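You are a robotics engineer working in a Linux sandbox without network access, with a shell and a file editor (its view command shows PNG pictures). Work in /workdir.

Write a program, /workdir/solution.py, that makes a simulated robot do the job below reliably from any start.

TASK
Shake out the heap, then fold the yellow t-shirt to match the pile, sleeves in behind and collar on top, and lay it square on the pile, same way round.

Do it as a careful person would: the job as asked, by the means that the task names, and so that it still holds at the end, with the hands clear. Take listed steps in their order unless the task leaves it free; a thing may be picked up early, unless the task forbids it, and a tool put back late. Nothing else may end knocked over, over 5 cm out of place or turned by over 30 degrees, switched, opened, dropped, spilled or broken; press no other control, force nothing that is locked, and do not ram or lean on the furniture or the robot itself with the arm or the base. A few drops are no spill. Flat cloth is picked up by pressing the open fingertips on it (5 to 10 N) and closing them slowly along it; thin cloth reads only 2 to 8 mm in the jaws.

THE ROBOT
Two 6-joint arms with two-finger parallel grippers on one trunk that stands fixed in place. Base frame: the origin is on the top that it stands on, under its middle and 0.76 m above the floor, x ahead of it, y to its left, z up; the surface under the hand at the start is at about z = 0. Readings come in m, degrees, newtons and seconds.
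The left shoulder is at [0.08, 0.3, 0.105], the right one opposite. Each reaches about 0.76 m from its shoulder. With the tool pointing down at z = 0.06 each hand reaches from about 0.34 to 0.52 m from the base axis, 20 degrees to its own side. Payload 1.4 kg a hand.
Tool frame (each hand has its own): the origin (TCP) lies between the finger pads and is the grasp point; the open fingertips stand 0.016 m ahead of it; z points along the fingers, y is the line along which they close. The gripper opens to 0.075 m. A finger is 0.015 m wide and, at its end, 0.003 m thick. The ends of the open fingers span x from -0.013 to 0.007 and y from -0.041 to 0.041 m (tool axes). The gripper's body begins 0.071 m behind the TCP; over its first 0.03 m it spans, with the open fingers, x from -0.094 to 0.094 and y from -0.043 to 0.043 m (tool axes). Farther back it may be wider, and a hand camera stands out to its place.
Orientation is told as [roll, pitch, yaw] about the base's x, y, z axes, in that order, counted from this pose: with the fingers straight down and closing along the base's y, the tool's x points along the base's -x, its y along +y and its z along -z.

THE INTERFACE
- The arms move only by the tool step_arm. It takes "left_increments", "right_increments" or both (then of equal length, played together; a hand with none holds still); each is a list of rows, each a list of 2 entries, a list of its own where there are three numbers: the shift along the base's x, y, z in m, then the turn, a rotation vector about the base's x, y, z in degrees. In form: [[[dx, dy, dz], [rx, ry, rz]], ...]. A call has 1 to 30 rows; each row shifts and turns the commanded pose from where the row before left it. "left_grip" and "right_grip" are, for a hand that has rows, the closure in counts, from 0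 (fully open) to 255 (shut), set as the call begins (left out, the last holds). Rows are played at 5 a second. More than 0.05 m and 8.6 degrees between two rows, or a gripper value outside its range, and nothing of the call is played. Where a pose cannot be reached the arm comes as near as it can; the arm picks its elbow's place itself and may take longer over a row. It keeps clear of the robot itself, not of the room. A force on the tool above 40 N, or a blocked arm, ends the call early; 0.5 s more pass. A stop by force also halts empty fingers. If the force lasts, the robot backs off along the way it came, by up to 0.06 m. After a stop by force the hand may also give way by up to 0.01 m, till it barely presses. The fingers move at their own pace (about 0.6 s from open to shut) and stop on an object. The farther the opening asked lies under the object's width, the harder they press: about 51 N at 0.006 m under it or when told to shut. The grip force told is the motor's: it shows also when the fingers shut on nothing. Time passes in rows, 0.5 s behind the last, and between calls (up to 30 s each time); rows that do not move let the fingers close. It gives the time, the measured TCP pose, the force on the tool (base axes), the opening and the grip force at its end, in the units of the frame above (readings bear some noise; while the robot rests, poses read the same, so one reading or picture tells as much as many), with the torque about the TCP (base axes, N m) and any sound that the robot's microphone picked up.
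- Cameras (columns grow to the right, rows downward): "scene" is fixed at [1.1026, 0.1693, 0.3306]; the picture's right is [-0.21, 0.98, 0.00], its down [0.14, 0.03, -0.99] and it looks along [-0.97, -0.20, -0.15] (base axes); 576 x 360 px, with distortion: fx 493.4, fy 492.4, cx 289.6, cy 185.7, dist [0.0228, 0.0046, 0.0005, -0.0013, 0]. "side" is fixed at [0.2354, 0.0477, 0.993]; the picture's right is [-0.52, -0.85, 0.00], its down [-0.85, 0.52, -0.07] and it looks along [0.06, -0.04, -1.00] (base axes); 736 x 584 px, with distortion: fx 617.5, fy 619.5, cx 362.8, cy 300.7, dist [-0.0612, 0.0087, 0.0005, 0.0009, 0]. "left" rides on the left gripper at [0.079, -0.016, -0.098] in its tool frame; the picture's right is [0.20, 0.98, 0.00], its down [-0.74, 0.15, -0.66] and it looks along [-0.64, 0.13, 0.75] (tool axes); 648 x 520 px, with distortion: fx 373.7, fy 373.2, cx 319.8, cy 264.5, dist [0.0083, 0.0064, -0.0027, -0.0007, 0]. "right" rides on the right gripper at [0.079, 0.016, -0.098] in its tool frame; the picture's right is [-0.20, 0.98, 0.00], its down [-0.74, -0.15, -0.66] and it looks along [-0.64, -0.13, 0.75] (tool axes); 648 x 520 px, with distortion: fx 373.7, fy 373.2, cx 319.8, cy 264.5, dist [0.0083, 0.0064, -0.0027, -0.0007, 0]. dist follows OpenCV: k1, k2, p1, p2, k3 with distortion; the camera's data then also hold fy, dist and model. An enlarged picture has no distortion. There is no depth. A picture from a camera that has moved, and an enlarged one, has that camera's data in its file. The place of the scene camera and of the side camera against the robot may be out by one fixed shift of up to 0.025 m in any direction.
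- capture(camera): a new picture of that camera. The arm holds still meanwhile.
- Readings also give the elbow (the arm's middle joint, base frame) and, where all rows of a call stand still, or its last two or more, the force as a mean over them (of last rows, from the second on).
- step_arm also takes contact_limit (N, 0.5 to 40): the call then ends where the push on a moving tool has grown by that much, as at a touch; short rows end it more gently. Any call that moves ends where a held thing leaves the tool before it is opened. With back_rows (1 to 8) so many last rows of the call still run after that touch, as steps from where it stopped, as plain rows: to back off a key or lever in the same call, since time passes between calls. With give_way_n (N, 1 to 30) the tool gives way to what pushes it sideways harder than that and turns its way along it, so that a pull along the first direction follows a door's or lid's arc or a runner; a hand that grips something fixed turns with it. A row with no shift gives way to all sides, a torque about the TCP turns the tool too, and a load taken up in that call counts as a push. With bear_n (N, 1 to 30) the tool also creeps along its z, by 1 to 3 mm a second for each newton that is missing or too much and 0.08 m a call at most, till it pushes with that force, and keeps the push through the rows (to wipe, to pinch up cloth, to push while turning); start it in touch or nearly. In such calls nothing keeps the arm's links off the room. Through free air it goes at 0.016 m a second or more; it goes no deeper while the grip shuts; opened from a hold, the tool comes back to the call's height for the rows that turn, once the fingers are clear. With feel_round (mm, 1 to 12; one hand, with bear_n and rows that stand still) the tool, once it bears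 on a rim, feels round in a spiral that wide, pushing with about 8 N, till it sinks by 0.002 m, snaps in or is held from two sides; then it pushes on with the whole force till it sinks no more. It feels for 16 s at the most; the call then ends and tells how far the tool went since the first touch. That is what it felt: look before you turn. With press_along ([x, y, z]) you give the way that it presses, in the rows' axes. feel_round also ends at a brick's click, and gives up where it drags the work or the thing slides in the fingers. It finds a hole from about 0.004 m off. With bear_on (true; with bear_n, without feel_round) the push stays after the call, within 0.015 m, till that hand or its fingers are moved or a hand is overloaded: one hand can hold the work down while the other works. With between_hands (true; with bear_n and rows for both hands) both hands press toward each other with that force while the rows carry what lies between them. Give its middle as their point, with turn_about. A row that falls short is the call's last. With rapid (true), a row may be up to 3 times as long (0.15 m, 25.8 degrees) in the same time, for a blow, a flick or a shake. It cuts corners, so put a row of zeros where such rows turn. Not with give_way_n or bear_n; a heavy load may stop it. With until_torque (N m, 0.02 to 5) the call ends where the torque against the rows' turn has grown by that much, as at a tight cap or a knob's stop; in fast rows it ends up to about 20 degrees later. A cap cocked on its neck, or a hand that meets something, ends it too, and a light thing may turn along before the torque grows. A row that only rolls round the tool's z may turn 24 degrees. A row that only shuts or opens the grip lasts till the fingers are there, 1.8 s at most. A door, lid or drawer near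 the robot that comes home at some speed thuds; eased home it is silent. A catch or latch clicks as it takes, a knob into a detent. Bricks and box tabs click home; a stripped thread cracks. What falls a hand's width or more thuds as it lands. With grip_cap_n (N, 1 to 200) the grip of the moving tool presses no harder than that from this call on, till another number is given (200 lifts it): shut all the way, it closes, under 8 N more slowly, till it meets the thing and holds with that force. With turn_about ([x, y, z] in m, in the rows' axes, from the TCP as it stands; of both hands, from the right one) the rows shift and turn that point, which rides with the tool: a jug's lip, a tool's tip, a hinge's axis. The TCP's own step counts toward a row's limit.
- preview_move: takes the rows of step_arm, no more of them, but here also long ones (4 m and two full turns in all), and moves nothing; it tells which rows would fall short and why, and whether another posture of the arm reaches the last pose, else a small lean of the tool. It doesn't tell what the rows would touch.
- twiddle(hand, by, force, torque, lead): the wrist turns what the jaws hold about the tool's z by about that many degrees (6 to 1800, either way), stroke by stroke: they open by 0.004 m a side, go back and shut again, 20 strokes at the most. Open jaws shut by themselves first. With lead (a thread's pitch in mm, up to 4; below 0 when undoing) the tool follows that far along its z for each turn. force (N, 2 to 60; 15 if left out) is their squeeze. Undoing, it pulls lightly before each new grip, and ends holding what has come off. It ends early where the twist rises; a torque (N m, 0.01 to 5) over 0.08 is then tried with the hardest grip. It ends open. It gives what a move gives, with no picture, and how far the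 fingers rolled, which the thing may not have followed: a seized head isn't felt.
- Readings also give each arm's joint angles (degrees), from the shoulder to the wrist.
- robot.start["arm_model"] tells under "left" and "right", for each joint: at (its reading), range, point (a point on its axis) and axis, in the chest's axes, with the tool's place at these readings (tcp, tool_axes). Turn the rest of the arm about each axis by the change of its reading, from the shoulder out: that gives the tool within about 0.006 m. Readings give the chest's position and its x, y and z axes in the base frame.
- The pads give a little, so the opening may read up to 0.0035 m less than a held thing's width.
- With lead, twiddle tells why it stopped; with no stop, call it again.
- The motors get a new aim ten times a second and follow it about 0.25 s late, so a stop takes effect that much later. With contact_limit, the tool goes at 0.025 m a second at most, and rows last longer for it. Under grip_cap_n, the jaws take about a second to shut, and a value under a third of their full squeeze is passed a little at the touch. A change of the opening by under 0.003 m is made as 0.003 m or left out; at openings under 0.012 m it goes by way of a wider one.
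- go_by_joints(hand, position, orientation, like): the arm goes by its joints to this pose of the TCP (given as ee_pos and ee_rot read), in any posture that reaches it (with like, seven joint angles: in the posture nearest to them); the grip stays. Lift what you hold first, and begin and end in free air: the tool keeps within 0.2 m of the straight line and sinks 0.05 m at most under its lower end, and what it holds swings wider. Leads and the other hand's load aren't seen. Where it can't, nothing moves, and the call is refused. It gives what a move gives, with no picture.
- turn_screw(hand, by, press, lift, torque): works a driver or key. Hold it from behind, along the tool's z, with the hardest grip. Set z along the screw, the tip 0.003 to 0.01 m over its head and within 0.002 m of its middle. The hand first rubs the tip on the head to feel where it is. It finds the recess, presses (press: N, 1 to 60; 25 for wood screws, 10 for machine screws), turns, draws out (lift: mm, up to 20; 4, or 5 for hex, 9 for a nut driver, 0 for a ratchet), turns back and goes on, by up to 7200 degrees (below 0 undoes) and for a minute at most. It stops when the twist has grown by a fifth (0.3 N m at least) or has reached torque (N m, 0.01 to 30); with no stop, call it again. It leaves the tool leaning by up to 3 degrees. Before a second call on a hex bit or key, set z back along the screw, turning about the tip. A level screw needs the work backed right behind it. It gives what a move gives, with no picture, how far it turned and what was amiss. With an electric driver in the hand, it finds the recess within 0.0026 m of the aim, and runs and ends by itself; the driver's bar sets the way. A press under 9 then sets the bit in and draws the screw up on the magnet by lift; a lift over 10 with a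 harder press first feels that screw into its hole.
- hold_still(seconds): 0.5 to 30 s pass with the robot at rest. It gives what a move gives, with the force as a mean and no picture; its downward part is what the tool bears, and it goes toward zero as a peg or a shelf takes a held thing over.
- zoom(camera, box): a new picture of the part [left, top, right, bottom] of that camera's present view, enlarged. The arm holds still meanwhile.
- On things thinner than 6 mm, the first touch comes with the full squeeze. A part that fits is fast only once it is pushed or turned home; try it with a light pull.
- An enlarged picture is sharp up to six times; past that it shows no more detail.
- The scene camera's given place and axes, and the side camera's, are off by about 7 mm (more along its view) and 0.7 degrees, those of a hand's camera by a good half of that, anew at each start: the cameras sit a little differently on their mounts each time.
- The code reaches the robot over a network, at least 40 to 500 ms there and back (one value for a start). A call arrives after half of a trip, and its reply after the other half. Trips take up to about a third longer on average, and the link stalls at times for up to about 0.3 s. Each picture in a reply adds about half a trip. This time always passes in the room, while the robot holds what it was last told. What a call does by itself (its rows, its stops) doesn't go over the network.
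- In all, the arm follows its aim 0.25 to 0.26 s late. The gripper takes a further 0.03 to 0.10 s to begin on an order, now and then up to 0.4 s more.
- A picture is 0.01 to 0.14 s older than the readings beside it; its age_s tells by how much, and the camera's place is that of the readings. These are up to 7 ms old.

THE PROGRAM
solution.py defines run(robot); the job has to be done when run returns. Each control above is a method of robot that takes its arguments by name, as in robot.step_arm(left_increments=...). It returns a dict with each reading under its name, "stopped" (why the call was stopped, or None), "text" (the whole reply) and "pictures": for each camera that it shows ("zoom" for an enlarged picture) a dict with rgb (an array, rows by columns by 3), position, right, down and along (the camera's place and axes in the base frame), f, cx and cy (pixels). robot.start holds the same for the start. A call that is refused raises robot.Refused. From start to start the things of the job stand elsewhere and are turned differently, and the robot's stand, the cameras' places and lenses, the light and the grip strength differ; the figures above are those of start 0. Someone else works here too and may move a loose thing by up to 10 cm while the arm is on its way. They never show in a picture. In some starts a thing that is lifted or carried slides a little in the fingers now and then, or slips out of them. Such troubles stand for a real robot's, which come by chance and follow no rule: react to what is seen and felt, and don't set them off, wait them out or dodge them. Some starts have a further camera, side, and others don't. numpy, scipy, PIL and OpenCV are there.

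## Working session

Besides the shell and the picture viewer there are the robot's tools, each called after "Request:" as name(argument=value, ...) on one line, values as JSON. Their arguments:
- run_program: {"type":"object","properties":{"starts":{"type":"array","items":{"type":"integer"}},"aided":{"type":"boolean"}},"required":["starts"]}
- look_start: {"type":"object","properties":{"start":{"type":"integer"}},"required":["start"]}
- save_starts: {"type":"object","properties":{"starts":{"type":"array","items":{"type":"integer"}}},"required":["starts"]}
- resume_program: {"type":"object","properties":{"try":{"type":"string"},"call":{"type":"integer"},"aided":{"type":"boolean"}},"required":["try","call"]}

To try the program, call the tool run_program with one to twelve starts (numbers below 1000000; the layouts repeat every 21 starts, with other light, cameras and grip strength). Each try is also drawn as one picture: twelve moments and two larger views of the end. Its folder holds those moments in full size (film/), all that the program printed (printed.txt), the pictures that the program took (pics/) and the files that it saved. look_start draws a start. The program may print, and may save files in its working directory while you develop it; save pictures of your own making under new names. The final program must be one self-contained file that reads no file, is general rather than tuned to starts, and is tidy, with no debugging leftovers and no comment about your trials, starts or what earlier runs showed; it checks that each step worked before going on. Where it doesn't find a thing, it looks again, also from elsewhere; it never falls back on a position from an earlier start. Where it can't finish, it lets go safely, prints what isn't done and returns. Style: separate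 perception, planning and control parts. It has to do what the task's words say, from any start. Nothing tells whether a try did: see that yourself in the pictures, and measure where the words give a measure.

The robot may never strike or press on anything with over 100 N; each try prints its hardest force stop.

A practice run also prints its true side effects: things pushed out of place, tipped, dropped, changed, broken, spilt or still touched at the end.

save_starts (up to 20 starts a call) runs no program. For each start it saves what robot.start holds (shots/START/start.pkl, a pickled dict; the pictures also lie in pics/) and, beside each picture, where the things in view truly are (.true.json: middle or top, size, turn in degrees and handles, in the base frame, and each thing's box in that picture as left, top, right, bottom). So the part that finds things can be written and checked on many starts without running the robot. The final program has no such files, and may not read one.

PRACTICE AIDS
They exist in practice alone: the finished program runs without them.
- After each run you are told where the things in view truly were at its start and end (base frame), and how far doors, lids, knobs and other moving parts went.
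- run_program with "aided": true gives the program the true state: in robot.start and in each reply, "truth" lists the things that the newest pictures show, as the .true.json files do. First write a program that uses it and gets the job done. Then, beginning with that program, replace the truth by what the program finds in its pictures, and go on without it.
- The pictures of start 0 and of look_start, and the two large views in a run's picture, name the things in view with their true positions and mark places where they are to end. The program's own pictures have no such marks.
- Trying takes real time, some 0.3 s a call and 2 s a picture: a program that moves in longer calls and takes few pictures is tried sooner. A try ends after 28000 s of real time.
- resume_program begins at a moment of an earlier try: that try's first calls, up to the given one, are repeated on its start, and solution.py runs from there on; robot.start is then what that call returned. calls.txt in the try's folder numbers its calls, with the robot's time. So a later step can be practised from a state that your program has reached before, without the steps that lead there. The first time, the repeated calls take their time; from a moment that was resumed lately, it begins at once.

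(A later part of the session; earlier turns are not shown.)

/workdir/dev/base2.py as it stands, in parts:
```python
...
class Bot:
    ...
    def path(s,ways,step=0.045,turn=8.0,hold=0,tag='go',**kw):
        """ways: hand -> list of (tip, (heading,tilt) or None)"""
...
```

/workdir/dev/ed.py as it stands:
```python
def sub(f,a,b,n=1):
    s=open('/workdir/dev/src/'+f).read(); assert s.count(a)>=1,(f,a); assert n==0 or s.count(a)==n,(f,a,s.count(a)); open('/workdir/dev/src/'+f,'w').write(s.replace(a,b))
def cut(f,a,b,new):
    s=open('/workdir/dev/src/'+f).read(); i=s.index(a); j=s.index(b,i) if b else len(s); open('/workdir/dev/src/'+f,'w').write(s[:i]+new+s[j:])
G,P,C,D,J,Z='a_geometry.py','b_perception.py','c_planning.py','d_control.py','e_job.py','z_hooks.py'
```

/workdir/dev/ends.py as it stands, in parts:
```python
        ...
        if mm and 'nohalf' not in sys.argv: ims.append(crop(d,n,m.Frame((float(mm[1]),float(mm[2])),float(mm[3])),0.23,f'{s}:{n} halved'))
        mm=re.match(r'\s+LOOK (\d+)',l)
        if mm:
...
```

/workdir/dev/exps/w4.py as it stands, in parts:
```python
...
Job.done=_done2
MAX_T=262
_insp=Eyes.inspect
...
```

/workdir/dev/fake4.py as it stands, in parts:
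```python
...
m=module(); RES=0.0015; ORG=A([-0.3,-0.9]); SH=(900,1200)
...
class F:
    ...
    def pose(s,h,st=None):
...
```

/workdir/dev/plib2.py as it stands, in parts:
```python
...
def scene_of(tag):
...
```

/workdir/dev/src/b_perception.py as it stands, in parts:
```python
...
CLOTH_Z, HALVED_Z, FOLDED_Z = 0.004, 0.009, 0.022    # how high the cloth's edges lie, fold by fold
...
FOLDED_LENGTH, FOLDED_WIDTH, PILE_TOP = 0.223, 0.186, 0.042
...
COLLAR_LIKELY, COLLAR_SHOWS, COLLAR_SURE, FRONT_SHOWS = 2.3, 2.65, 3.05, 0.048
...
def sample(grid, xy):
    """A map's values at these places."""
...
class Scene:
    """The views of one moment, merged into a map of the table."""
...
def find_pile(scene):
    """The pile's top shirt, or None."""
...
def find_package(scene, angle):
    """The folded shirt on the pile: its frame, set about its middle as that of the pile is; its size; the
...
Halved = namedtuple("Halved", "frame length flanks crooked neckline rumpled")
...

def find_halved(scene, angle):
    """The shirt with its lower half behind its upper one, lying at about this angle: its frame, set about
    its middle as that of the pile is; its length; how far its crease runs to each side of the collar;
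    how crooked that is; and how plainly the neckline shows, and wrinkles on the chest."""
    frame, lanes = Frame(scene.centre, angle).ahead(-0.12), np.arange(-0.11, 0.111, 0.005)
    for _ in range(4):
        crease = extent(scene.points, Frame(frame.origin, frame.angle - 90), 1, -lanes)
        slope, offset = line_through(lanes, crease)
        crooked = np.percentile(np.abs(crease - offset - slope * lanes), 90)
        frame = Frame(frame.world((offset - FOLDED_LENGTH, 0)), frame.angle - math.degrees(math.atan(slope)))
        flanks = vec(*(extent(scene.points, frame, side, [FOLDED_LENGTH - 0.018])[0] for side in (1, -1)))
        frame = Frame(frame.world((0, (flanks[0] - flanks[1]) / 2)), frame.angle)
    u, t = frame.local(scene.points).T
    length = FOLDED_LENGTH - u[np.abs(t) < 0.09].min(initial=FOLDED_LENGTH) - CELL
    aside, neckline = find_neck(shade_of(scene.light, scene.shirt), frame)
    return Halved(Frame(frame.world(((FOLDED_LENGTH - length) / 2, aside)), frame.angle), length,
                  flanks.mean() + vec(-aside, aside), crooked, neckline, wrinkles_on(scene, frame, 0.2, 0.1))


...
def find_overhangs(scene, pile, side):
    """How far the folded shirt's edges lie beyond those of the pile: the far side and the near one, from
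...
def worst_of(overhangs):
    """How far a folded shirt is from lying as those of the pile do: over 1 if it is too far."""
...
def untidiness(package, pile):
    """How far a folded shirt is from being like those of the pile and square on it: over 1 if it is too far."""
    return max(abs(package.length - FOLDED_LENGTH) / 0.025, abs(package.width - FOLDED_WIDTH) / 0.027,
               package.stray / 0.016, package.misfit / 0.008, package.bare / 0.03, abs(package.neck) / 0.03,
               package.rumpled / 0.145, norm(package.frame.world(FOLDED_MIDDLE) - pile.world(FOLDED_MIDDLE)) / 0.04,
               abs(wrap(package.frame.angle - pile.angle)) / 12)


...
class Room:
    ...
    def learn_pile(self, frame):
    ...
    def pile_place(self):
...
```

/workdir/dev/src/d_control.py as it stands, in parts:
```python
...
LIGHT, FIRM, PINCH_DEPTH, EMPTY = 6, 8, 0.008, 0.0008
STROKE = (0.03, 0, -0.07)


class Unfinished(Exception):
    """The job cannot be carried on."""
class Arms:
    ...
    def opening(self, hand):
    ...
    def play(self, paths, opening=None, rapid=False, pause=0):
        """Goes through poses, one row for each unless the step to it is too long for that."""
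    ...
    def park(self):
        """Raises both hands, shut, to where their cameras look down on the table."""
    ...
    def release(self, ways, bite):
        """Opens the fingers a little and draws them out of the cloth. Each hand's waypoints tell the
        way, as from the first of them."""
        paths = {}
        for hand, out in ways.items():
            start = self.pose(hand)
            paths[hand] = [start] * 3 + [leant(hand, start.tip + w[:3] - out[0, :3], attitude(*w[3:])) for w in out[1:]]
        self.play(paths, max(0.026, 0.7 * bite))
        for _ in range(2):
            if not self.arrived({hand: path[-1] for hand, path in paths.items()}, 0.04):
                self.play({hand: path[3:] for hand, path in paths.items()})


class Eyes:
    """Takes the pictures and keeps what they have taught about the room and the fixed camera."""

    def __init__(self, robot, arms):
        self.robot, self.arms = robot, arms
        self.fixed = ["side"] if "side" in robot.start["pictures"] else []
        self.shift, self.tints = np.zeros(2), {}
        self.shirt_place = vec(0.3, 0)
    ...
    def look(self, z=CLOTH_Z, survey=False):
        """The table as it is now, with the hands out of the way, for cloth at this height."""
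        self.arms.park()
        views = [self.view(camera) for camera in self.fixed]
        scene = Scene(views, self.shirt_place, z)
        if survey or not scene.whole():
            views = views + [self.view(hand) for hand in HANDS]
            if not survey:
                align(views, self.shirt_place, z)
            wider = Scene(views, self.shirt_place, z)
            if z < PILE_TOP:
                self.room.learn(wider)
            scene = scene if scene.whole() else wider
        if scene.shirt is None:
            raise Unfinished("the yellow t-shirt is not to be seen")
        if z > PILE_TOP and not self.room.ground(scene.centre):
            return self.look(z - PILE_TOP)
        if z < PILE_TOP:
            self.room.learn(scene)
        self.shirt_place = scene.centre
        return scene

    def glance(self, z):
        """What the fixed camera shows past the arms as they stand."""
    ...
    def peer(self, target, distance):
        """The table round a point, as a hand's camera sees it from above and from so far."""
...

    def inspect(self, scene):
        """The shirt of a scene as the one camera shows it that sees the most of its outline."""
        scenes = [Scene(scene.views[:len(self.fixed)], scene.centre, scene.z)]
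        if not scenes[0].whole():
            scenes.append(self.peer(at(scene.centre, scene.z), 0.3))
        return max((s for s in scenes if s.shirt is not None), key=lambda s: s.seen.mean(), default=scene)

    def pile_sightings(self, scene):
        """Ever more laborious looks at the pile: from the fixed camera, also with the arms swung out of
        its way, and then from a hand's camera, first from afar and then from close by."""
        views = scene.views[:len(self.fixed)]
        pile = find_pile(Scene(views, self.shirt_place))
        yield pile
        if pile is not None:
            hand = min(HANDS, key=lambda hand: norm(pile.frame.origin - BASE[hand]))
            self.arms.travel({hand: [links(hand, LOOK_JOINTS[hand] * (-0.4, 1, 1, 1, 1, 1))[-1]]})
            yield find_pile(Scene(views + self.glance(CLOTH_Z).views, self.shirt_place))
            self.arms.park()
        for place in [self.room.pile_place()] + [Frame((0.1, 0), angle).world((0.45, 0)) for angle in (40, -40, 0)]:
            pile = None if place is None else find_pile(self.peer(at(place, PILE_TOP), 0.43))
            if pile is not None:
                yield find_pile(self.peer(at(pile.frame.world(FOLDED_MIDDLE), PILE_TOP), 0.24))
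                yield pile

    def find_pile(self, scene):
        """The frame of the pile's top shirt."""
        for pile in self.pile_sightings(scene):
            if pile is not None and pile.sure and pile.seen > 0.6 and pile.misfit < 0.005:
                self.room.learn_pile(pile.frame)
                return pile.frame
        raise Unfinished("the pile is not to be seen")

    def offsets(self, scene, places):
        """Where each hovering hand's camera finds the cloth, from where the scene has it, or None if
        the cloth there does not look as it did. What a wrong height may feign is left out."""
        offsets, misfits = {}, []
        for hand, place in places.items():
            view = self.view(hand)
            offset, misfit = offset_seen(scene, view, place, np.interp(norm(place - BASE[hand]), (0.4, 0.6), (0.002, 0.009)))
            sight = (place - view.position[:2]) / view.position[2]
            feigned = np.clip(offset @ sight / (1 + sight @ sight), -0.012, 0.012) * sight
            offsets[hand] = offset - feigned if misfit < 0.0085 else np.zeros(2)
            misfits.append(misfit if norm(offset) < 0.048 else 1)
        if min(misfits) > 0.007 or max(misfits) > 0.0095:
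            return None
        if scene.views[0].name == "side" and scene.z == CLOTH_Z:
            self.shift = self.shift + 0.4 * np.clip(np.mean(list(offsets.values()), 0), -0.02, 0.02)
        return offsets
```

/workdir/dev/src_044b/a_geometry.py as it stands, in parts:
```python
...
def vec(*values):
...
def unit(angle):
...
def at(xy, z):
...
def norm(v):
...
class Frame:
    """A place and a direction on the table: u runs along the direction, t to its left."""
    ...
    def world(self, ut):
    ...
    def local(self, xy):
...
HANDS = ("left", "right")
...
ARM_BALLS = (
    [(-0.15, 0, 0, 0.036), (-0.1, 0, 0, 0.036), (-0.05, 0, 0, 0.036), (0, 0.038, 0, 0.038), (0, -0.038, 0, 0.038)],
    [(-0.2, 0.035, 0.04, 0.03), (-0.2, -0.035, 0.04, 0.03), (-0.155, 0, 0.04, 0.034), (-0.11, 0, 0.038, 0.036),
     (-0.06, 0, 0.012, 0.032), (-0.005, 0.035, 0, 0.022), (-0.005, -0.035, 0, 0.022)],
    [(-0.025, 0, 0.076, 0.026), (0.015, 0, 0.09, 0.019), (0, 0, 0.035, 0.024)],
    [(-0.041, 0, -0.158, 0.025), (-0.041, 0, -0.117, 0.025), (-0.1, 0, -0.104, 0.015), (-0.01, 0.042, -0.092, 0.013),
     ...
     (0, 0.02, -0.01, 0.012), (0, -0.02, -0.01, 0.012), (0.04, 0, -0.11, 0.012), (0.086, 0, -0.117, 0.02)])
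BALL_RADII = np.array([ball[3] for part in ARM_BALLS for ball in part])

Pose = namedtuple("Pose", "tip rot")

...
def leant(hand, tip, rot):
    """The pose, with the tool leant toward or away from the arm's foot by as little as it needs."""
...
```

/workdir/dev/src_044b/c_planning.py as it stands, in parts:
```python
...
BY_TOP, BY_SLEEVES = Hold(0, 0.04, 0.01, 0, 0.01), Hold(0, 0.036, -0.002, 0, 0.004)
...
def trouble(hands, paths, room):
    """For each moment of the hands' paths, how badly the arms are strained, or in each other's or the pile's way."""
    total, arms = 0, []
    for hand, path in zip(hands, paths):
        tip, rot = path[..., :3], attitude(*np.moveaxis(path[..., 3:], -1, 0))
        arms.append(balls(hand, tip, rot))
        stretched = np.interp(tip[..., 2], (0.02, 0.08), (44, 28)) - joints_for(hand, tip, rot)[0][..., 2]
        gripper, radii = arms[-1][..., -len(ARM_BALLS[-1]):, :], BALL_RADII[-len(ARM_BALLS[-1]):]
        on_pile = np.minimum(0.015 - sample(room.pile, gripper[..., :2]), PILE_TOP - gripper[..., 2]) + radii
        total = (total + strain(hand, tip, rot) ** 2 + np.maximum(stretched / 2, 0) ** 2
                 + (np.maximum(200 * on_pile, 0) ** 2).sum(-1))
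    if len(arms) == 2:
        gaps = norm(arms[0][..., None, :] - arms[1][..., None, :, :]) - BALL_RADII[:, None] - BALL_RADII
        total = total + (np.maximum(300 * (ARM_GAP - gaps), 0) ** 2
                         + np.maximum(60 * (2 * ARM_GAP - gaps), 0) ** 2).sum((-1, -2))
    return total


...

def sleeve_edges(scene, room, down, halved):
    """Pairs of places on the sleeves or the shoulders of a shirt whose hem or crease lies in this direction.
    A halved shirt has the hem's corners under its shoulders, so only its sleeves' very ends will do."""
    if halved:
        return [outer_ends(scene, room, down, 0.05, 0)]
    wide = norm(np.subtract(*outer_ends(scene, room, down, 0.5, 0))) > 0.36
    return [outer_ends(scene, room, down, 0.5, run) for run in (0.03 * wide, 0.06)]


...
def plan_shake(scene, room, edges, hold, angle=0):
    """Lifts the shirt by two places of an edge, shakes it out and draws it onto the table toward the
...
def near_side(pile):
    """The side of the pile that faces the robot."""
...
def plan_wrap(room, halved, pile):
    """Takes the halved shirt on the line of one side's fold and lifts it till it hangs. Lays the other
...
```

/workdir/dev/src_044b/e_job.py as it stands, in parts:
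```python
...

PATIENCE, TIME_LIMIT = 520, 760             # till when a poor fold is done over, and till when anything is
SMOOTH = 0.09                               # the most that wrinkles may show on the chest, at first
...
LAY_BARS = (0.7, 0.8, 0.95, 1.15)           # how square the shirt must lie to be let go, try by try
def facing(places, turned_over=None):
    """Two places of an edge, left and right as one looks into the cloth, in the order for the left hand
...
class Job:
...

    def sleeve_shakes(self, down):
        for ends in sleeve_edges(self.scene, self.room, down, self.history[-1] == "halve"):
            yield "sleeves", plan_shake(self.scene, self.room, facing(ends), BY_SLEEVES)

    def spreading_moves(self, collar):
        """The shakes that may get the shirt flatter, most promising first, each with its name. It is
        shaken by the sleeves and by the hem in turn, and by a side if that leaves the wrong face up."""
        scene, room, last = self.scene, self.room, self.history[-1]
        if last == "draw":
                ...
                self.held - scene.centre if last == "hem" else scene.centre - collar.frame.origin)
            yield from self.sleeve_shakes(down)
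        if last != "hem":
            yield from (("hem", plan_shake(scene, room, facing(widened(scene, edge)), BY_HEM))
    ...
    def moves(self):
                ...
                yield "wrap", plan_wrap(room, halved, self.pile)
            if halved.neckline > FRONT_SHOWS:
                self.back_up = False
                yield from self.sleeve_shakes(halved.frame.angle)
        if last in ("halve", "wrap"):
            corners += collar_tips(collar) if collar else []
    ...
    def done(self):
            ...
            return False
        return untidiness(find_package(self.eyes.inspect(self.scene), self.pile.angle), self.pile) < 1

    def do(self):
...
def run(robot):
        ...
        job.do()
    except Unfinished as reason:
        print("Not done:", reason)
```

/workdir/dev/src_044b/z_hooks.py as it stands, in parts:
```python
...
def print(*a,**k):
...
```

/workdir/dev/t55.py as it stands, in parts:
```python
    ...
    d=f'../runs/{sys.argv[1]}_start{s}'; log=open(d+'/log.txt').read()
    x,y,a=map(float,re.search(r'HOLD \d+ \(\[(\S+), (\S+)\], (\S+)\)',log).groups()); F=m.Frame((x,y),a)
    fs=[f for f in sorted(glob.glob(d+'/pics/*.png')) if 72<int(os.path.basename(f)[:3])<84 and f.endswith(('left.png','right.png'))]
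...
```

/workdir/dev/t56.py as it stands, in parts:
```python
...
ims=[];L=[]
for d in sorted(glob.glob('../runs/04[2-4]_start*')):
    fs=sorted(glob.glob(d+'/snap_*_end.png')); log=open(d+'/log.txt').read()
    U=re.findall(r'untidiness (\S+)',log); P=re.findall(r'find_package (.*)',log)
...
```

View /workdir/dev/out/m.png

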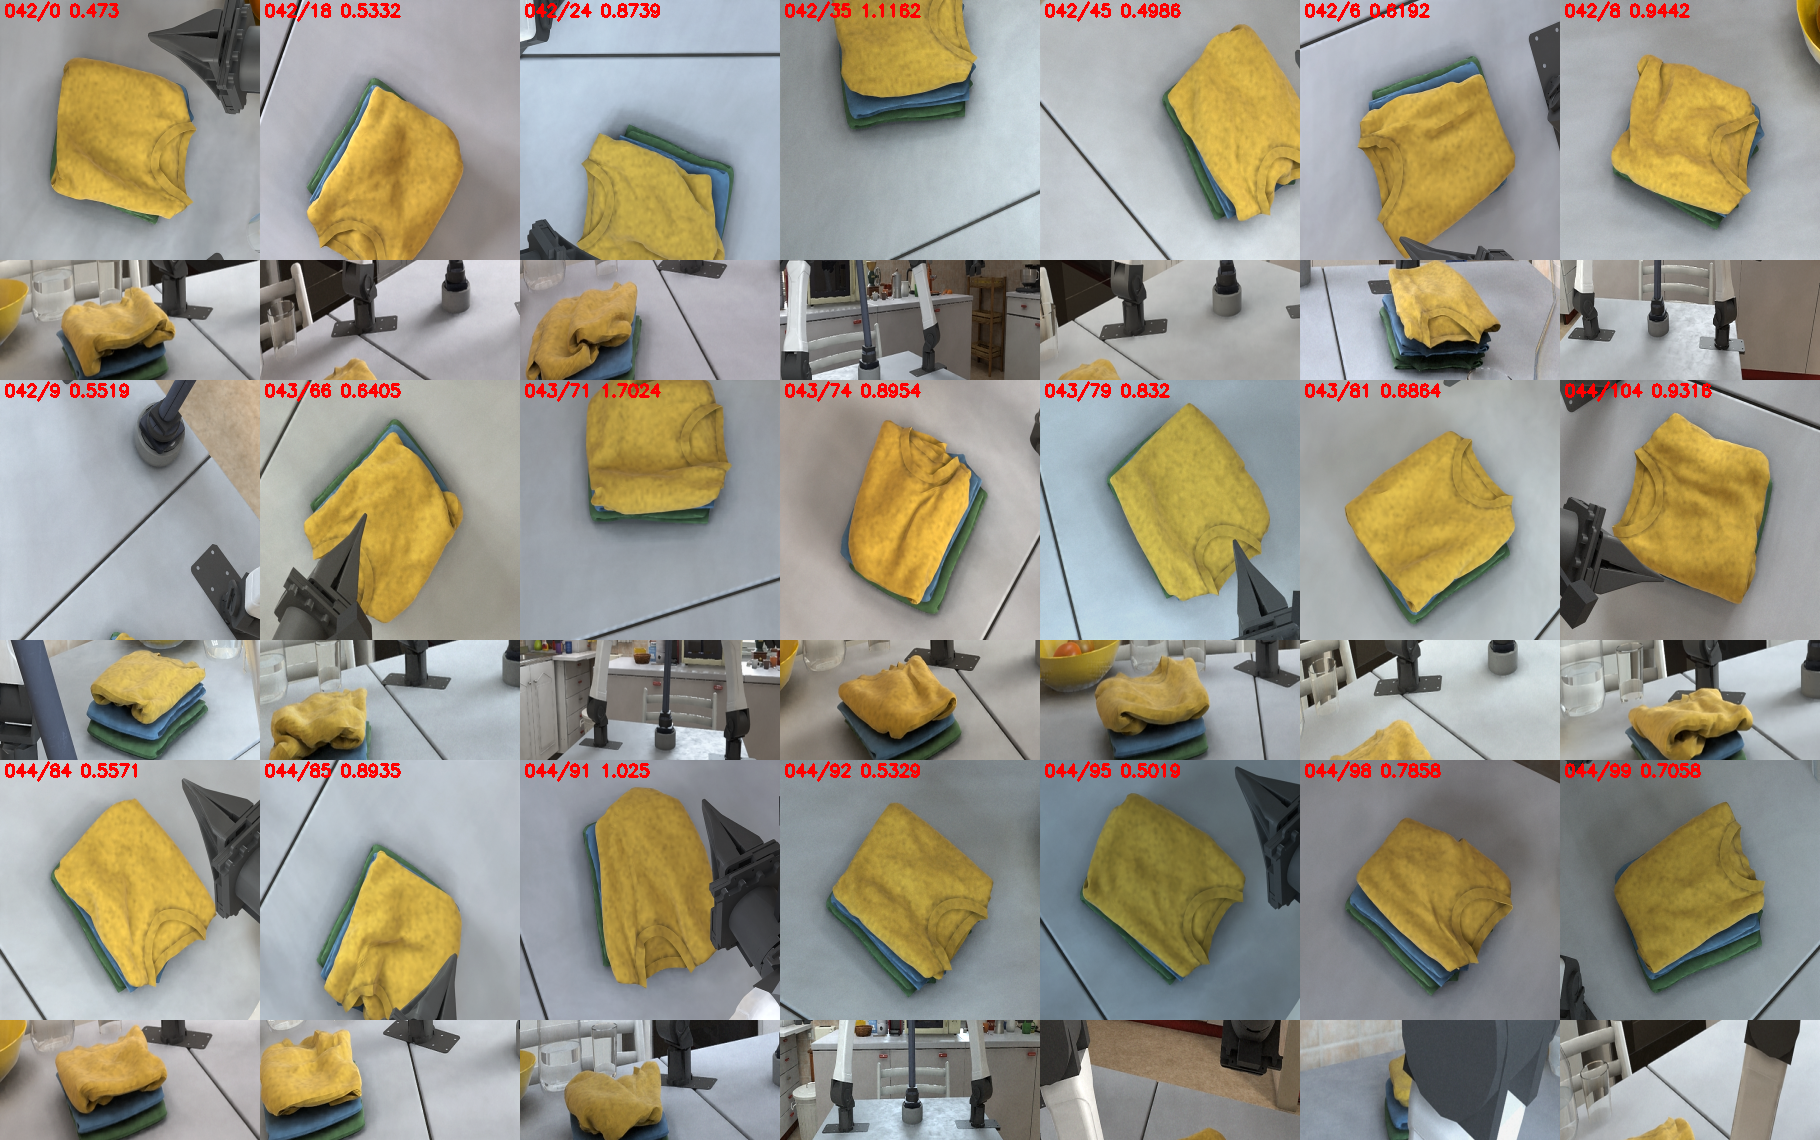

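```bash
cd /workdir/dev; cat > t57.py <<'E'
from plib2 import *
for d in sorted(glob.glob('../runs/04[2-4]_start*')):
    log=open(d+'/log.txt').read()
    if 'DONE' not in log: continue
    pre=log[:log.index('DONE')]; t=re.findall(r'TRUTH c (\[.*?\]) top (\S+) open (\S+) neck (\[.*?\]) own (\[\[.*?\]\])',pre)[-1]
    hal=re.findall(r'find_halved (.*)',pre)[-1]; i=pre.rfind('find_halved'); ht=re.findall(r'top (\S+)',pre[:i])[-1]
    x,y,a=map(float,re.search(r'HOLD \d+ \(\[(\S+), (\S+)\], (\S+)\)',log).groups()); F=m.Frame((x,y),a); side=m.near_side(F)
    own=np.array(eval(t[4])); loc=F.local(own[:,:2])*(1,side)
    lastl=re.findall(r'find_laid (.*)',pre)[-1]
    print(d[8:].replace('_start','/'),'top',t[1],'cz',eval(t[0])[2],'halvedtop',ht,hal[hal.index('),')+2:],'holds',[h for h in re.findall(r'HOLD \d+ \(.*?\) \((\S+),',pre)],'own',np.c_[loc*100,own[:,2]*100].round().astype(int).tolist())
E
python3 t57.py
```

```text
042/0 top 0.08 cz 0.055 halvedtop 0.045 0.2295,[0.159,0.135],0.0043,0.0885,0.0993] holds ['0.089', '0.089'] own [[4, -3, 4], [4, 0, 5], [8, -5, 5], [13, -2, 5]]
042/18 top 0.089 cz 0.057 halvedtop 0.033 0.2427,[0.143,0.151],0.0016,0.0763,0.1052] holds ['0.089', '0.093', '0.091'] own [[7, 4, 4], [5, 4, 5], [5, -4, 5], [13, 4, 4]]
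042/24 top 0.093 cz 0.056 halvedtop 0.047 0.2379,[0.161,0.157],0.0046,0.0817,0.0402] holds ['0.099', '0.092'] own [[7, 0, 4], [3, 4, 5], [6, -3, 5], [15, -5, 4]]
042/35 top 0.093 cz 0.061 halvedtop 0.033 0.2294,[0.145,0.165],0.0077,0.0837,0.039] holds ['0.097'] own [[3, 2, 4], [5, 5, 6], [12, -4, 7], [10, -2, 4]]
042/45 top 0.1 cz 0.061 halvedtop 0.041 0.2308,[0.154,0.146],0.0049,0.0738,0.0442] holds ['0.091', '0.093', '0.102'] own [[5, 1, 4], [6, 1, 6], [8, 0, 6], [14, -4, 4]]
042/6 top 0.084 cz 0.058 halvedtop 0.035 0.2332,[0.156,0.148],0.0052,0.0774,0.0676] holds ['0.088', '0.085'] own [[5, 0, 5], [7, 4, 6], [7, -5, 6], [3, 0, 4]]
042/8 top 0.096 cz 0.058 halvedtop 0.045 0.2307,[0.137,0.161],0.0012,0.0849,0.0732] holds ['0.099', '0.093', '0.097'] own [[6, 2, 4], [3, 8, 5], [8, -1, 5], [15, -1, 4]]
042/9 top 0.081 cz 0.057 halvedtop 0.04 0.2212,[0.161,0.165],0.0023,0.0795,0.0367] holds ['0.081'] own [[2, 1, 5], [2, 2, 5], [12, -5, 6], [7, 4, 4]]
043/66 top 0.095 cz 0.058 halvedtop 0.035 0.2298,[0.16,0.164],0.0014,0.0792,0.0476] holds ['0.1', '0.095'] own [[5, -1, 4], [2, 2, 5], [6, -3, 5], [14, -2, 4]]
043/71 top 0.093 cz 0.058 halvedtop 0.038 0.2283,[0.142,0.162],0.0028,0.0701,0.0704] holds ['0.101', '0.096'] own [[4, 1, 4], [5, 7, 6], [8, -1, 6], [13, -1, 4]]
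043/74 top 0.083 cz 0.058 halvedtop 0.042 0.2207,[0.166,0.162],0.0015,0.0862,0.0876] holds ['0.091'] own [[1, 3, 5], [5, 6, 5], [11, -2, 6], [11, -2, 4]]
043/79 top 0.084 cz 0.057 halvedtop 0.038 0.2269,[0.139,0.163],0.0019,0.0897,0.0635] holds ['0.09', '0.088'] own [[4, 1, 4], [8, 9, 5], [7, 0, 5], [10, 1, 4]]
043/81 top 0.085 cz 0.055 halvedtop 0.041 0.2344,[0.149,0.161],0.0037,0.0844,0.0444] holds ['0.109', '0.094'] own [[6, 1, 4], [5, 2, 5], [5, -3, 5], [15, 1, 4]]
044/104 top 0.091 cz 0.056 halvedtop 0.057 0.2343,[0.128,0.184],0.0044,0.0961,0.093] holds ['0.102', '0.102'] own [[9, 4, 4], [4, 6, 5], [9, 1, 5], [17, -3, 4]]
044/84 top 0.087 cz 0.057 halvedtop 0.045 0.2271,[0.155,0.151],0.0037,0.0787,0.1248] holds ['0.097', '0.096'] own [[1, -1, 4], [5, 2, 4], [10, -3, 6], [13, -6, 4]]
044/85 top 0.09 cz 0.06 halvedtop 0.04 0.2351,[0.157,0.141],0.0037,0.0758,0.1289] holds ['0.093', '0.094'] own [[3, -2, 5], [6, 0, 6], [7, -6, 6], [8, -3, 5]]
044/91 top 0.088 cz 0.058 halvedtop 0.043 0.2275,[0.15,0.146],0.0034,0.0961,0.0507] holds ['0.093', '0.092', '0.09'] own [[7, 2, 4], [7, -2, 6], [8, 1, 5], [10, -2, 4]]
044/92 top 0.08 cz 0.056 halvedtop 0.031 0.221,[0.152,0.168],0.0012,0.0925,0.0453] holds ['0.087'] own [[4, 0, 4], [5, 5, 5], [10, -4, 6], [11, -1, 4]]
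044/95 top 0.091 cz 0.056 halvedtop 0.036 0.2279,[0.14,0.168],0.004,0.0714,0.068] holds ['0.085', '0.091'] own [[6, 2, 4], [3, 2, 4], [10, -5, 6], [13, -10, 1]]
044/98 top 0.089 cz 0.059 halvedtop 0.034 0.2282,[0.161,0.165],0.0019,0.0777,0.0452] holds ['0.094', '0.09'] own [[2, -1, 4], [3, 1, 5], [9, -2, 6], [10, -3, 4]]
044/99 top 0.081 cz 0.058 halvedtop 0.043 0.2256,[0.15,0.162],0.0022,0.0873,0.0485] holds ['0.084'] own [[2, 1, 5], [3, 1, 6], [11, -5, 5], [3, 3, 4]]
```

```bash
cd /workdir/dev; python3 - <<'E'
import re,glob,numpy as np
for run in ('043','044'):
    ends=[]; T={}
    for d in sorted(glob.glob(f'../runs/{run}_start*')):
        a=np.array(re.findall(r' t=(\S+) w=(\d+)',open(d+'/log.txt').read()),float); T[d]=a; ends.append((a[-1,1],a[-1,0]))
    print(run,sorted((int(w),int(t)) for w,t in ends))
    for lo in range(0,3300,300):
        r=[300/(np.interp(lo+300,a[:,1],a[:,0])-np.interp(lo,a[:,1],a[:,0])) for a in T.values() if a[-1,1]>lo+300]
        if r: print(lo,len(r),round(np.mean(r),1),end=' | ')
    print()
E
for s in 97 101 96 91; do echo $s; grep -h "PERFORM" ../runs/044_start$s/log.txt | awk '{printf "%s@%s ",$2,$6}'; echo; done
```

```text
043 [(2367, 220), (2495, 212), (2507, 224), (2521, 228), (2530, 234), (2563, 220), (2571, 207), (2591, 208), (2640, 223), (2653, 216), (2653, 220), (2746, 210)]
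0 12 17.2 | 300 12 16.6 | 600 12 11.1 | 900 12 10.9 | 1200 12 11.2 | 1500 12 14.1 | 1800 12 10.8 | 2100 11 12.7 | 2400 1 8.4 | 
044 [(1520, 131), (1687, 146), (1729, 149), (2075, 196), (2082, 187), (2143, 171), (2238, 207), (2324, 218), (2574, 285), (2671, 270), (2814, 284), (2832, 271)]
0 12 10.7 | 300 12 18.0 | 600 12 13.2 | 900 12 12.1 | 1200 12 11.4 | 1500 9 11.6 | 1800 7 11.1 | 2100 4 6.3 | 2400 2 6.6 | 
97
draw@2 ends@28 hem@57 halve@87 sleeves@110 draw@141 ends@171 hem@201 hem@238 
101
draw@2 ends@30 sleeves@66 hem@107 sleeves@144 hem@183 hem@221 halve@259 
96
draw@2 ends@28 hem@58 halve@87 wrap@111 draw@190 ends@220 sleeves@253 
91
draw@2 ends@30 hem@59 halve@89 wrap@113 draw@180 ends@210 hem@240 
```

```bash
cd /workdir/dev; cat > e2.py <<'E'
from ed import *
# housing berth
sub(G,'''BALL_RADII = np.array([ball[3] for part in ARM_BALLS for ball in part])
''','''BALL_RADII = np.array([ball[3] for part in ARM_BALLS for ball in part])
GRIPPER_BERTHS = np.array([radius + 0.013 * (z < -0.06) for _, _, z, radius in ARM_BALLS[-1]])
''')
sub(C,'''        gripper, radii = arms[-1][..., -len(ARM_BALLS[-1]):, :], BALL_RADII[-len(ARM_BALLS[-1]):]
        on_pile = np.minimum(0.015 - sample(room.pile, gripper[..., :2]), PILE_TOP - gripper[..., 2]) + radii
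''','''        gripper = arms[-1][..., -len(GRIPPER_BERTHS):, :]
        on_pile = np.minimum(0.015 - sample(room.pile, gripper[..., :2]), PILE_TOP - gripper[..., 2]) + GRIPPER_BERTHS
''')
# no shake by the sleeves of a halved shirt
cut(C,'def sleeve_edges(scene, room, down, halved):','    wide = norm(','''def sleeve_edges(scene, room, down):
    """Pairs of places on the sleeves or the shoulders of a shirt whose hem lies in this direction."""
''')
cut(J,'    def sleeve_shakes(self, down):','    def spreading_moves','')
sub(J,'''            yield from self.sleeve_shakes(down)
''','''            for ends in sleeve_edges(scene, room, down):
                yield "sleeves", plan_shake(scene, room, facing(ends), BY_SLEEVES)
''')
sub(J,'''            if halved.neckline > FRONT_SHOWS:
                self.back_up = False
                yield from self.sleeve_shakes(halved.frame.angle)
''','')
# final check
sub(P,'package.rumpled / 0.145','package.rumpled / 0.12')
sub(J,'''        return untidiness(find_package(self.eyes.inspect(self.scene), self.pile.angle), self.pile) < 1
''','''        overhangs = find_overhangs(self.eyes.fixed_part(self.scene), self.pile, near_side(self.pile))
        package = find_package(self.eyes.inspect(self.scene), self.pile.angle)
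        return untidiness(package, self.pile) < 1 and worst_of(overhangs) < LAY_BARS[-1]
''')
sub(D,'''    def inspect(self, scene):
        """The shirt of a scene as the one camera shows it that sees the most of its outline."""
        scenes = [Scene(scene.views[:len(self.fixed)], scene.centre, scene.z)]
''','''    def fixed_part(self, scene):
        """A scene as the fixed camera alone shows it."""
        return Scene(scene.views[:len(self.fixed)], scene.centre, scene.z)

    def inspect(self, scene):
        """The shirt of a scene as the one camera shows it that sees the most of its outline."""
        scenes = [self.fixed_part(scene)]
''')
sub(D,'''        views = scene.views[:len(self.fixed)]
        pile = find_pile(Scene(views, self.shirt_place))
        yield pile
''','''        scene = self.fixed_part(scene)
        pile = find_pile(scene)
        yield pile
''')
sub(D,'Scene(views + self.glance(CLOTH_Z).views, self.shirt_place)','Scene(scene.views + self.glance(CLOTH_Z).views, self.shirt_place)')
sub(D,'for place in [self.room.pile_place()] + [Frame((0.1, 0), angle).world((0.45, 0)) for angle in (40, -40, 0)]:','for place in [self.room.pile_place(), *SEARCH_PLACES]:')
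sub(D,'''STROKE = (0.03, 0, -0.07)
''','''STROKE = (0.03, 0, -0.07)
SEARCH_PLACES = [vec(0.1, 0) + 0.45 * unit(angle) for angle in (40, -40, 0)]
''')
cut(D,'''        for pile in self.pile_sightings(scene):''','    def offsets(','''        best = None
        for pile in self.pile_sightings(scene):
            if pile is not None and pile.sure and pile.misfit < 0.005 and pile.seen > (best.seen if best else 0.3):
                best = pile
                if pile.seen > 0.6:
                    break
        if best is None:
            raise Unfinished("the pile is not to be seen")
        self.room.learn_pile(best.frame)
        return best.frame

''')
sub(D,'''        if scene.shirt is None:
            raise Unfinished("the yellow t-shirt is not to be seen")
''','''        for place in SEARCH_PLACES:
            if scene.shirt is None:
                scene = Scene(views + self.peer(at(place, z), 0.43).views, place, z)
        if scene.shirt is None:
            raise Unfinished("the yellow t-shirt is not to be seen")
''')
sub(D,'''                self.play({hand: path[3:] for hand, path in paths.items()})
''','''                self.play({hand: path[3:] for hand, path in paths.items()})

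    def give_up(self):
        """Lowers any cloth that is still held, lets it go and raises the hands."""
        poses = {hand: self.pose(hand) for hand in HANDS if EMPTY < self.opening(hand) < 0.02}
        if poses:
            self.play({hand: [leant(hand, at(tip, min(tip[2], 2 * PILE_TOP)), rot)] for hand, (tip, rot) in poses.items()})
            self.play({hand: [leant(hand, at(tip, 0.2), rot)] for hand, (tip, rot) in poses.items()}, 0.04, pause=4)
        self.park()
''')
sub(J,'''    except Unfinished as reason:
''','''    except (Unfinished, robot.Refused) as reason:
        job.arms.give_up()
''')
sub(J,'PATIENCE, TIME_LIMIT = 520, 760 ','PATIENCE, TIME_LIMIT = 240, 380 ')
E
python3 e2.py; python3 build.py final; grep -h "park" ../runs/044_start9[5-9]/log.txt | grep -o "g[0-9.e-]*" | sort | uniq -c | sort -k2 | head -20; cat t48.py | head -40; cat fake4.py | head -60
```

```text
     74 g0.0
from plib2 import *
import os
for d in sorted(glob.glob('/workdir/runs/043_start*')):
    last=''
    for l in open(d+'/log.txt'):
        if 'PERFORM' in l: last=l.split()[1]
        if 'LOOK' in l and 'TRUTH' in l and last not in('','wrap','halve','draw'):
            n=int(l.split()[1]); tag=os.path.basename(d).replace('_start','/')+':%d'%n
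            own=np.array(eval(l.split(' own ')[1])); neck=np.array(eval(l.split(' neck ')[1].split(' own')[0]))
            sc,room=scene_of(tag); col=m.find_collar(sc); p=own[:,:2]; area=0.5*np.sum(p[:,0]*np.roll(p[:,1],-1)-p[:,1]*np.roll(p[:,0],-1))
            es=m.find_edges(sc,col if col.merit>2.65 else None); e=es[0] if es else None
            err=e and min(m.norm(e.ends-p[:2]).max(),m.norm(e.ends[::-1]-p[:2]).max())
            print(tag[4:],last,'A%.3f'%sc.area,'FB'[int(area<0)],'col %.2f f%.3f a%d %s'%(col.merit,col.front,col.frame.angle,'ok' if m.norm(col.frame.origin-neck[:2])<0.05 else 'NO'), e and 'hem %.2f L%.2f e%.2f'%(e.merit,m.norm(e.ends[0]-e.ends[1]),err))
"""stand-in: kinematic arms (every row checked) and a drawn cloth.  fake3.py STARTS [noside] [K=V ...]"""
import sys,os,importlib.util,numpy as np,cv2
sys.path.insert(0,'/workdir/dev')
from common import *
from layouts import layout
A=np.array
def module():
    sp=importlib.util.spec_from_file_location('sol','/workdir/solution.py'); m=importlib.util.module_from_spec(sp); sp.loader.exec_module(m); return m
m=module(); RES=0.0015; ORG=A([-0.3,-0.9]); SH=(900,1200)
def px(p): return np.round(((A(p)-ORG)/RES)[...,::-1]*16).astype(np.int32)
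def fill(im,p,c): cv2.fillPoly(im,[px(p)],c,cv2.LINE_8,4)
def line(im,p,c,w=2): cv2.polylines(im,[px(p)],False,c,w,cv2.LINE_AA,4)
YEL=(185,140,35,255); DARK=(160,120,30,255); an=np.radians(np.linspace(-80,80,30))
FRONT=np.c_[0.06*np.cos(an),0.062*np.sin(an)]; SEAM=m.mirrored(m.TOP_EDGE[:3])+(0.012,0)
def move(im,F0,F1,flip=1):
    src=A([[0,0],[0.1,0],[0,0.1]]); M=cv2.getAffineTransform(np.float32(px(F0.world(src))/16),np.float32(px(F1.world(src*(flip,1)))/16))
    return cv2.warpAffine(im,M,SH[::-1],flags=cv2.INTER_NEAREST)
GRID=np.moveaxis(np.indices(SH),0,-1)*RES+ORG
class F:
    class Refused(Exception): pass
    def __init__(s,n,side=True):
        s.start=load(n); s.st=dict(s.start,text='',stopped=None); s.bad=[]; s.path=None; s.z=0.004; s.acts=[]
        if not side: s.start['pictures'].pop('side')
        tp,T=layout(n%21); tp=layout(0)[0]+0.02 if tp is None else tp; s.bg=np.zeros(SH+(4,),np.uint8); s.bg[:]=(150,125,95,255); fill(s.bg,tp,(160,162,168,255))
        b=T.get('folded blue t-shirt') or dict(centre=[0.75,0.02],yaw=169); s.pf=m.Frame(m.Frame(b['centre'][:2],b['yaw']-90).world((-0.1115,0)),b['yaw']-90)
        s.pile=np.zeros_like(s.bg); fill(s.pile,s.pf.world(m.FOLDED_OUTLINE),(70,115,160,255)); line(s.pile,s.pf.world(FRONT),(58,98,138,255),5)
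        p=load(n)['pictures']['side']; uv=project(p,np.dstack([GRID,np.full(SH,0.004)])).astype(np.float32)
        ye=(cv2.remap(m.classify(p['rgb']),uv[...,0],uv[...,1],cv2.INTER_NEAREST)==m.SHIRT)&(m.norm(GRID-T['yellow t-shirt']['centre'][:2])<0.17)
        s.cloth=np.zeros_like(s.bg); s.cloth[m.closed(ye,3)]=YEL
    def pose(s,h,st=None):
        st=st or s.st; R=m.Rotation.from_euler('xyz',st[h+'_ee_rot'],degrees=True).as_matrix()@m.DOWN; return A(st[h+'_ee_pos'])+R@m.TIP,R
    def preview_move(s,**k): return {'text':'every row is in reach'}
    def step_arm(s,**k):
        f=3 if k.get('rapid') else 1; was=getattr(s,'bore',False); s.bore='bear_n' in k; st=dict(s.st); lens=set(); notes=[]; hands=[h for h in m.HANDS if h+'_increments' in k]
        if s.path and any(k.get(h+'_grip',255)<250 for h in hands): s.act(s.path); s.path=None
        for h in hands:
            rows=k[h+'_increments']; assert 1<=len(rows)<=30; lens.add(len(rows))
            p=A(st[h+'_ee_pos']); R=s.pose(h)[1]; q0=m.joints_for(h,p+R@m.TIP,R)[0]
            if 'bear_n' in k and h+'_grip' not in k: p=p-A([0,0,0.001])
            for i,(d,w) in enumerate(rows):
                assert np.linalg.norm(d)<=0.05*f and np.linalg.norm(w)<=8.6*f,(d,w)
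                p=p+d; R=m.Rotation.from_rotvec(w,degrees=True).as_matrix()@R; tip=p+R@m.TIP; q,mg=m.joints_for(h,tip,R)
                crowd=m.strain(h,tip,R)-max(4-mg,0)
                if mg<-1.5 or np.abs(q-q0).max()>24*min(f,1.7) or crowd>(4 if tip[2]<0.16 else 14): notes.append('%s row %d %s margin %.0f jump %.0f crowd %.0f'%(h[0],i,tip.round(2),mg,np.abs(q-q0).max(),crowd))
                q0=q
                if s.path is not None and h in s.path: s.path[h].append(tip)
            st[h+'_ee_pos']=p.round(4).tolist(); st[h+'_ee_rot']=m.Rotation.from_matrix(R@m.DOWN.T).as_euler('xyz',degrees=True).round(2).tolist()
            if h+'_grip' in k: st[h+'_grip_width']=round(max(0.004*was,0.075*(1-k[h+'_grip']/255)),4)
        if was and any(k.get(h+'_grip')==255 for h in hands): s.path={h:[s.pose(h,st)[0]] for h in hands}; s.y0=m.angle_of(s.pose(hands[0],st)[1][:2,1])
        assert len(lens)==1
        st['time_s']+=lens.pop()*0.2+0.8; st['text']=' '.join(notes[:1]+notes[1:][-1:]); s.st=st
        if notes: s.bad.append((len(s.acts),len(notes),notes[len(notes)//2]))
        return st
    def act(s,path):
        P=np.mean([A(v) for v in path.values()],0); top=P[:,2].max(); a,b=P[0,:2],P[-1,:2]; back=m.angle_of(P[-6,:2]-b) if len(P)>6 else 0
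        span=m.norm(path['left'][0]-path['right'][0]) if len(path)==2 else 0
        def package(G):
            s.G=G; s.cloth[:]=0; fill(s.cloth,G.world(m.FOLDED_OUTLINE),YEL); line(s.cloth,G.world(FRONT),DARK,5); line(s.cloth,G.world(SEAM),DARK)
        if top>0.42 and len(path)==1:
            s.acts.append('draw'); s.G=G=m.Frame(m.Frame(b,back).world((0.215,0.085)),back-90); s.cloth[:]=0
```

```bash
cd /workdir/dev; python3 - <<'E'
from ed import *
sub(D,'scene = Scene(views + self.peer(at(place, z), 0.43).views, place, z)','scene = Scene(views + self.peer(at(place, z), 0.43).views, self.shirt_place, z)')
E
sed -i 's/m.classify(p\[.rgb.\])/m.classify(p["rgb"],np.zeros(2))/' fake4.py; sed -i 's/^MAX_T=262/MAX_T=1e9/' exps/w4.py; python3 build.py final; cat > t58.py <<'E'
from plib2 import *
from multiprocessing import Pool
NEW=m.GRIPPER_BERTHS.copy(); OLD=m.BALL_RADII[-len(NEW):]
_s=m.suited; LAST=[]
def s2(*a,**k): r=_s(*a,**k); LAST.append(round(r[1],1)); return r
m.suited=s2
def one(d):
    log=open(d+'/log.txt').read()
    if 'HOLD' not in log: return ''
    pre=log[:log.index('HOLD')]; i=pre.rfind('find_halved'); n=re.findall(r'LOOK (\d+)',pre[:i])[-1]
    tag=d[8:].replace('_start','/')+':'+n; sc,room=scene_of(tag)
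    x,y,a=map(float,re.search(r'HOLD \d+ \(\[(\S+), (\S+)\], (\S+)\)',log).groups()); F=m.Frame((x,y),a); room.learn_pile(F)
    h=eval(re.findall(r'find_halved (.*)',pre)[-1]); hal=m.Halved(m.Frame(*h[0]),*h[1:]); out=tag
    for B in (OLD,NEW):
        m.GRIPPER_BERTHS=B; LAST.clear(); mv=m.plan_wrap(room,hal,F)
        out+=' | %s %s'%(LAST,mv and [np.round(p[k,3:]).astype(int).tolist() for k in (m.GRIP,) for p in mv.paths.values()])
    return out
with Pool(2) as p:
    for r in p.map(one,sorted(glob.glob('../runs/04[2-4]_start*'))):
        if r: print(r.replace(', ',',').replace('np.float64',''))
E
time python3 t58.py
```

```text
042/0:55 | [(0.5)] [[-42,40,0],[136,27,0]] | [(0.7)] [[-41,41,0],[138,23,0]]
042/18:69 | [(0.3)] [[-42,40,0],[136,27,0]] | [(0.6)] [[-42,41,0],[137,23,0]]
042/24:56 | [(0.9)] [[-38,41,0],[135,24,0]] | [(1.1)] [[-38,42,0],[135,23,0]]
042/35:55 | [(0.9)] [[-38,34,0],[-40,-28,0]] | [(0.9)] [[-38,34,0],[-40,-28,0]]
042/45:55 | [(0.9)] [[-36,41,0],[133,25,0]] | [(1.0)] [[-36,41,0],[134,23,0]]
042/6:55 | [(1.2)] [[-40,39,0],[137,27,0]] | [(1.2)] [[-40,39,0],[137,27,0]]
042/8:55 | [(1.0)] [[-38,36,0],[-39,-28,0]] | [(1.0)] [[-38,36,0],[-39,-28,0]]
042/9:64 | [(1.9)] [[-40,41,0],[137,26,0]] | [(1.7)] [[-40,41,0],[137,26,0]]
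043/66:55 | [(0.8)] [[-38,41,0],[132,26,0]] | [(0.9)] [[-38,41,0],[133,23,0]]
043/71:54 | [(0.8)] [[-38,35,0],[-39,-27,0]] | [(0.8)] [[-38,35,0],[-39,-27,0]]
043/74:56 | [(0.4)] [[-37,41,0],[140,26,0]] | [(0.7)] [[-37,41,0],[141,23,0]]
043/79:56 | [(1.5)] [[-41,41,0],[-49,-19,0]] | [(1.5)] [[-41,41,0],[-49,-18,0]]
043/81:55 | [(0.4)] [[-38,41,0],[137,25,0]] | [(0.6)] [[-38,41,0],[138,23,0]]
044/104:57 | [(0.8)] [[-31,41,0],[145,25,0]] | [(1.0)] [[-31,41,0],[146,23,0]]
044/84:83 | [(0.6)] [[-41,40,0],[136,27,0]] | [(0.6)] [[-41,41,0],[137,25,0]]
044/85:76 | [(0.8)] [[-35,41,0],[129,24,0]] | [(0.8)] [[-35,41,0],[130,23,0]]
044/91:56 | [(0.5)] [[-33,41,0],[133,25,0]] | [(0.6)] [[-33,41,0],[135,23,0]]
044/92:55 | [(0.7)] [[-38,34,0],[-39,-28,0]] | [(0.7)] [[-38,34,0],[-39,-28,0]]
044/95:55 | [(0.5)] [[-31,41,0],[145,25,0]] | [(0.8)] [[-31,41,0],[146,23,0]]
044/96:55 | [(1.0)] [[-40,34,0],[-36,-28,0]] | [(1.3)] [[-40,34,0],[-31,-27,0]]
044/98:60 | [(1.1)] [[-38,34,0],[-39,-28,0]] | [(1.1)] [[-38,34,0],[-39,-28,0]]
044/99:56 | [(3.3),(5.6),(5.7)] [[-38,41,0],[137,23,0]] | [(3.3),(5.5),(5.5)] [[-38,41,0],[137,23,0]]
real	1m58.227s
user	3m28.758s
sys	0m22.664s
```

```bash
cd /workdir/dev; python3 build.py exps/w4.py; rm -f log.txt; (timeout 150 python3 fake4.py "0" > out/f0.txt 2>&1 &) ; timeout 150 python3 fake4.py "14" noside 2>&1 | tail -5 | cut -c1-400; sleep 3; tail -5 out/f0.txt | cut -c1-400; grep -c Traceback log.txt; grep -h "DONE\|Not done\|untidiness" log.txt; rm -f log.txt map_* lab_* hold_* hlab_* insp_* snap_*
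```

```text
14 t=141 draw shake ([0.17, 0.0], 0) hem ([0.6, 0.0], -180) halve([0.452, -0.077], 140) carry([-0.007, 0.01], 1) []
       (0, 1, 'r row 25 [0.32 0.2  0.47] margin 31 jump 26 crowd 0')
0 t=128 draw shake ([0.15, 0.08], -30) hem ([0.57, -0.09], 165) halve([0.446, -0.1], 143) (carry([-0.012, 0.013], 0)) (carry([-0.012, 0.013], 0)) carry([-0.012, 0.013], 0) []
       (0, 1, 'r row 27 [0.27 0.23 0.46] margin 31 jump 27 crowd 0')
grep: log.txt: No such file or directory
grep: log.txt: No such file or directory
```

```bash
cd /workdir/dev; sed -n 60,120p fake4.py | cut -c1-260 | tail -22; ls out | head -30; cp -r src src_045; grep -n "PATIENCE, TIME\|^MAX_T" ../solution.py
```

```text
    def zoom(s,camera,box): return dict(s.st,pictures={'zoom':dict(rgb=s.capture(camera)['pictures'][camera]['rgb'][box[1]:box[3],box[0]:box[2]])})
    def capture(s,camera):
        if s.path and len(s.path)==2 and 0.008<s.z<0.02 and s.path['left'][-1][2]<0.1 and max(p[2] for p in s.path['left'])>0.3:
            keep=(s.cloth.copy(),s.G,s.z,s.path); p=s.path; s.path=None; s.act(p); r=s.capture(camera); s.cloth,s.G,s.z,s.path=keep; s.acts[-1]='('+s.acts[-1]+')'; return r
        if camera in m.HANDS:
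            sg=m.SIDE[camera]; R=s.pose(camera)[1]; ax=A([[0.20*sg,0.98,0],[-0.74,0.15*sg,-0.66],[-0.64,0.13*sg,0.75]]); U,_,V=np.linalg.svd(ax); ax=U@V@R.T
            p=dict(position=A(s.st[camera+'_ee_pos'])+R@[0.079,-0.016*sg,-0.098],right=ax[0],down=ax[1],along=ax[2],f=373.7,cx=320,cy=264); size=(648,520)
        else: p=dict(s.start['pictures'][camera],dist=None); p['fy']=p['f']; size=p['rgb'].shape[1::-1]
        X,Y=np.meshgrid(np.arange(size[0]),np.arange(size[1])); d=np.dstack([(X-p['cx'])/p['f'],(Y-p['cy'])/p['f'],np.ones(X.shape)])@A([p['right'],p['down'],p['along']])
        out=np.zeros(size[::-1]+(3,),np.uint8); out[:]=(150,125,95)
        for z,layer in sorted([(0,s.bg),(0.038,s.pile),(s.z,s.cloth)],key=lambda l:l[0]):
            W=A(p['position'])+d*((z-p['position'][2])/np.minimum(d[...,2:],-0.01)); uv=((W[...,:2]+((0.008,-0.005) if camera=='side' else 0)-ORG)/RES).astype(np.float32)
            im=cv2.remap(layer,uv[...,1],uv[...,0],cv2.INTER_NEAREST); out[im[...,3]>0]=im[im[...,3]>0][:,:3]
        p['rgb']=out; return dict(s.st,pictures={camera:p})
if __name__=='__main__':
    for n in eval('['+sys.argv[1]+']'):
        d=f'/workdir/runs/fk_start{n}'; os.system(f'rm -rf {d}; mkdir -p {d}'); os.chdir(d); m=module(); f=F(n,'noside' not in sys.argv)
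        for kv in sys.argv[2:]:
            if '=' in kv: setattr(m,kv.split('=')[0],eval(kv.split('=')[1])); m.VARIANTS={}
        m.run(f); log=open('log.txt').read()
        print(n,'t=%.0f'%f.st['time_s'],' '.join(f.acts),[l for l in log.split('\n') if 'Not done' in l or 'Error' in l])
        for b in f.bad[:4]: print('      ',b)
a.png
a.txt
b.png
b.txt
f0.txt
f1.txt
f2.txt
f_0,1,2.txt
f_12,13,14.txt
f_15,16,17.txt
f_18,19,20.txt
f_3,4,5.txt
f_6,7,8.txt
f_9,10,11.txt
f_a.txt
f_b.txt
fit1.pkl
flat.png
lay.png
lk.png
m.png
m030.png
m031.png
m1.png
m2.png
m3.png
s1.png
scene0.png
side0.png
side1.png
1669:PATIENCE, TIME_LIMIT = 240, 380             # till when a poor fold is done over, and till when anything is
1939:MAX_T=300
1989:MAX_T=1e9
```

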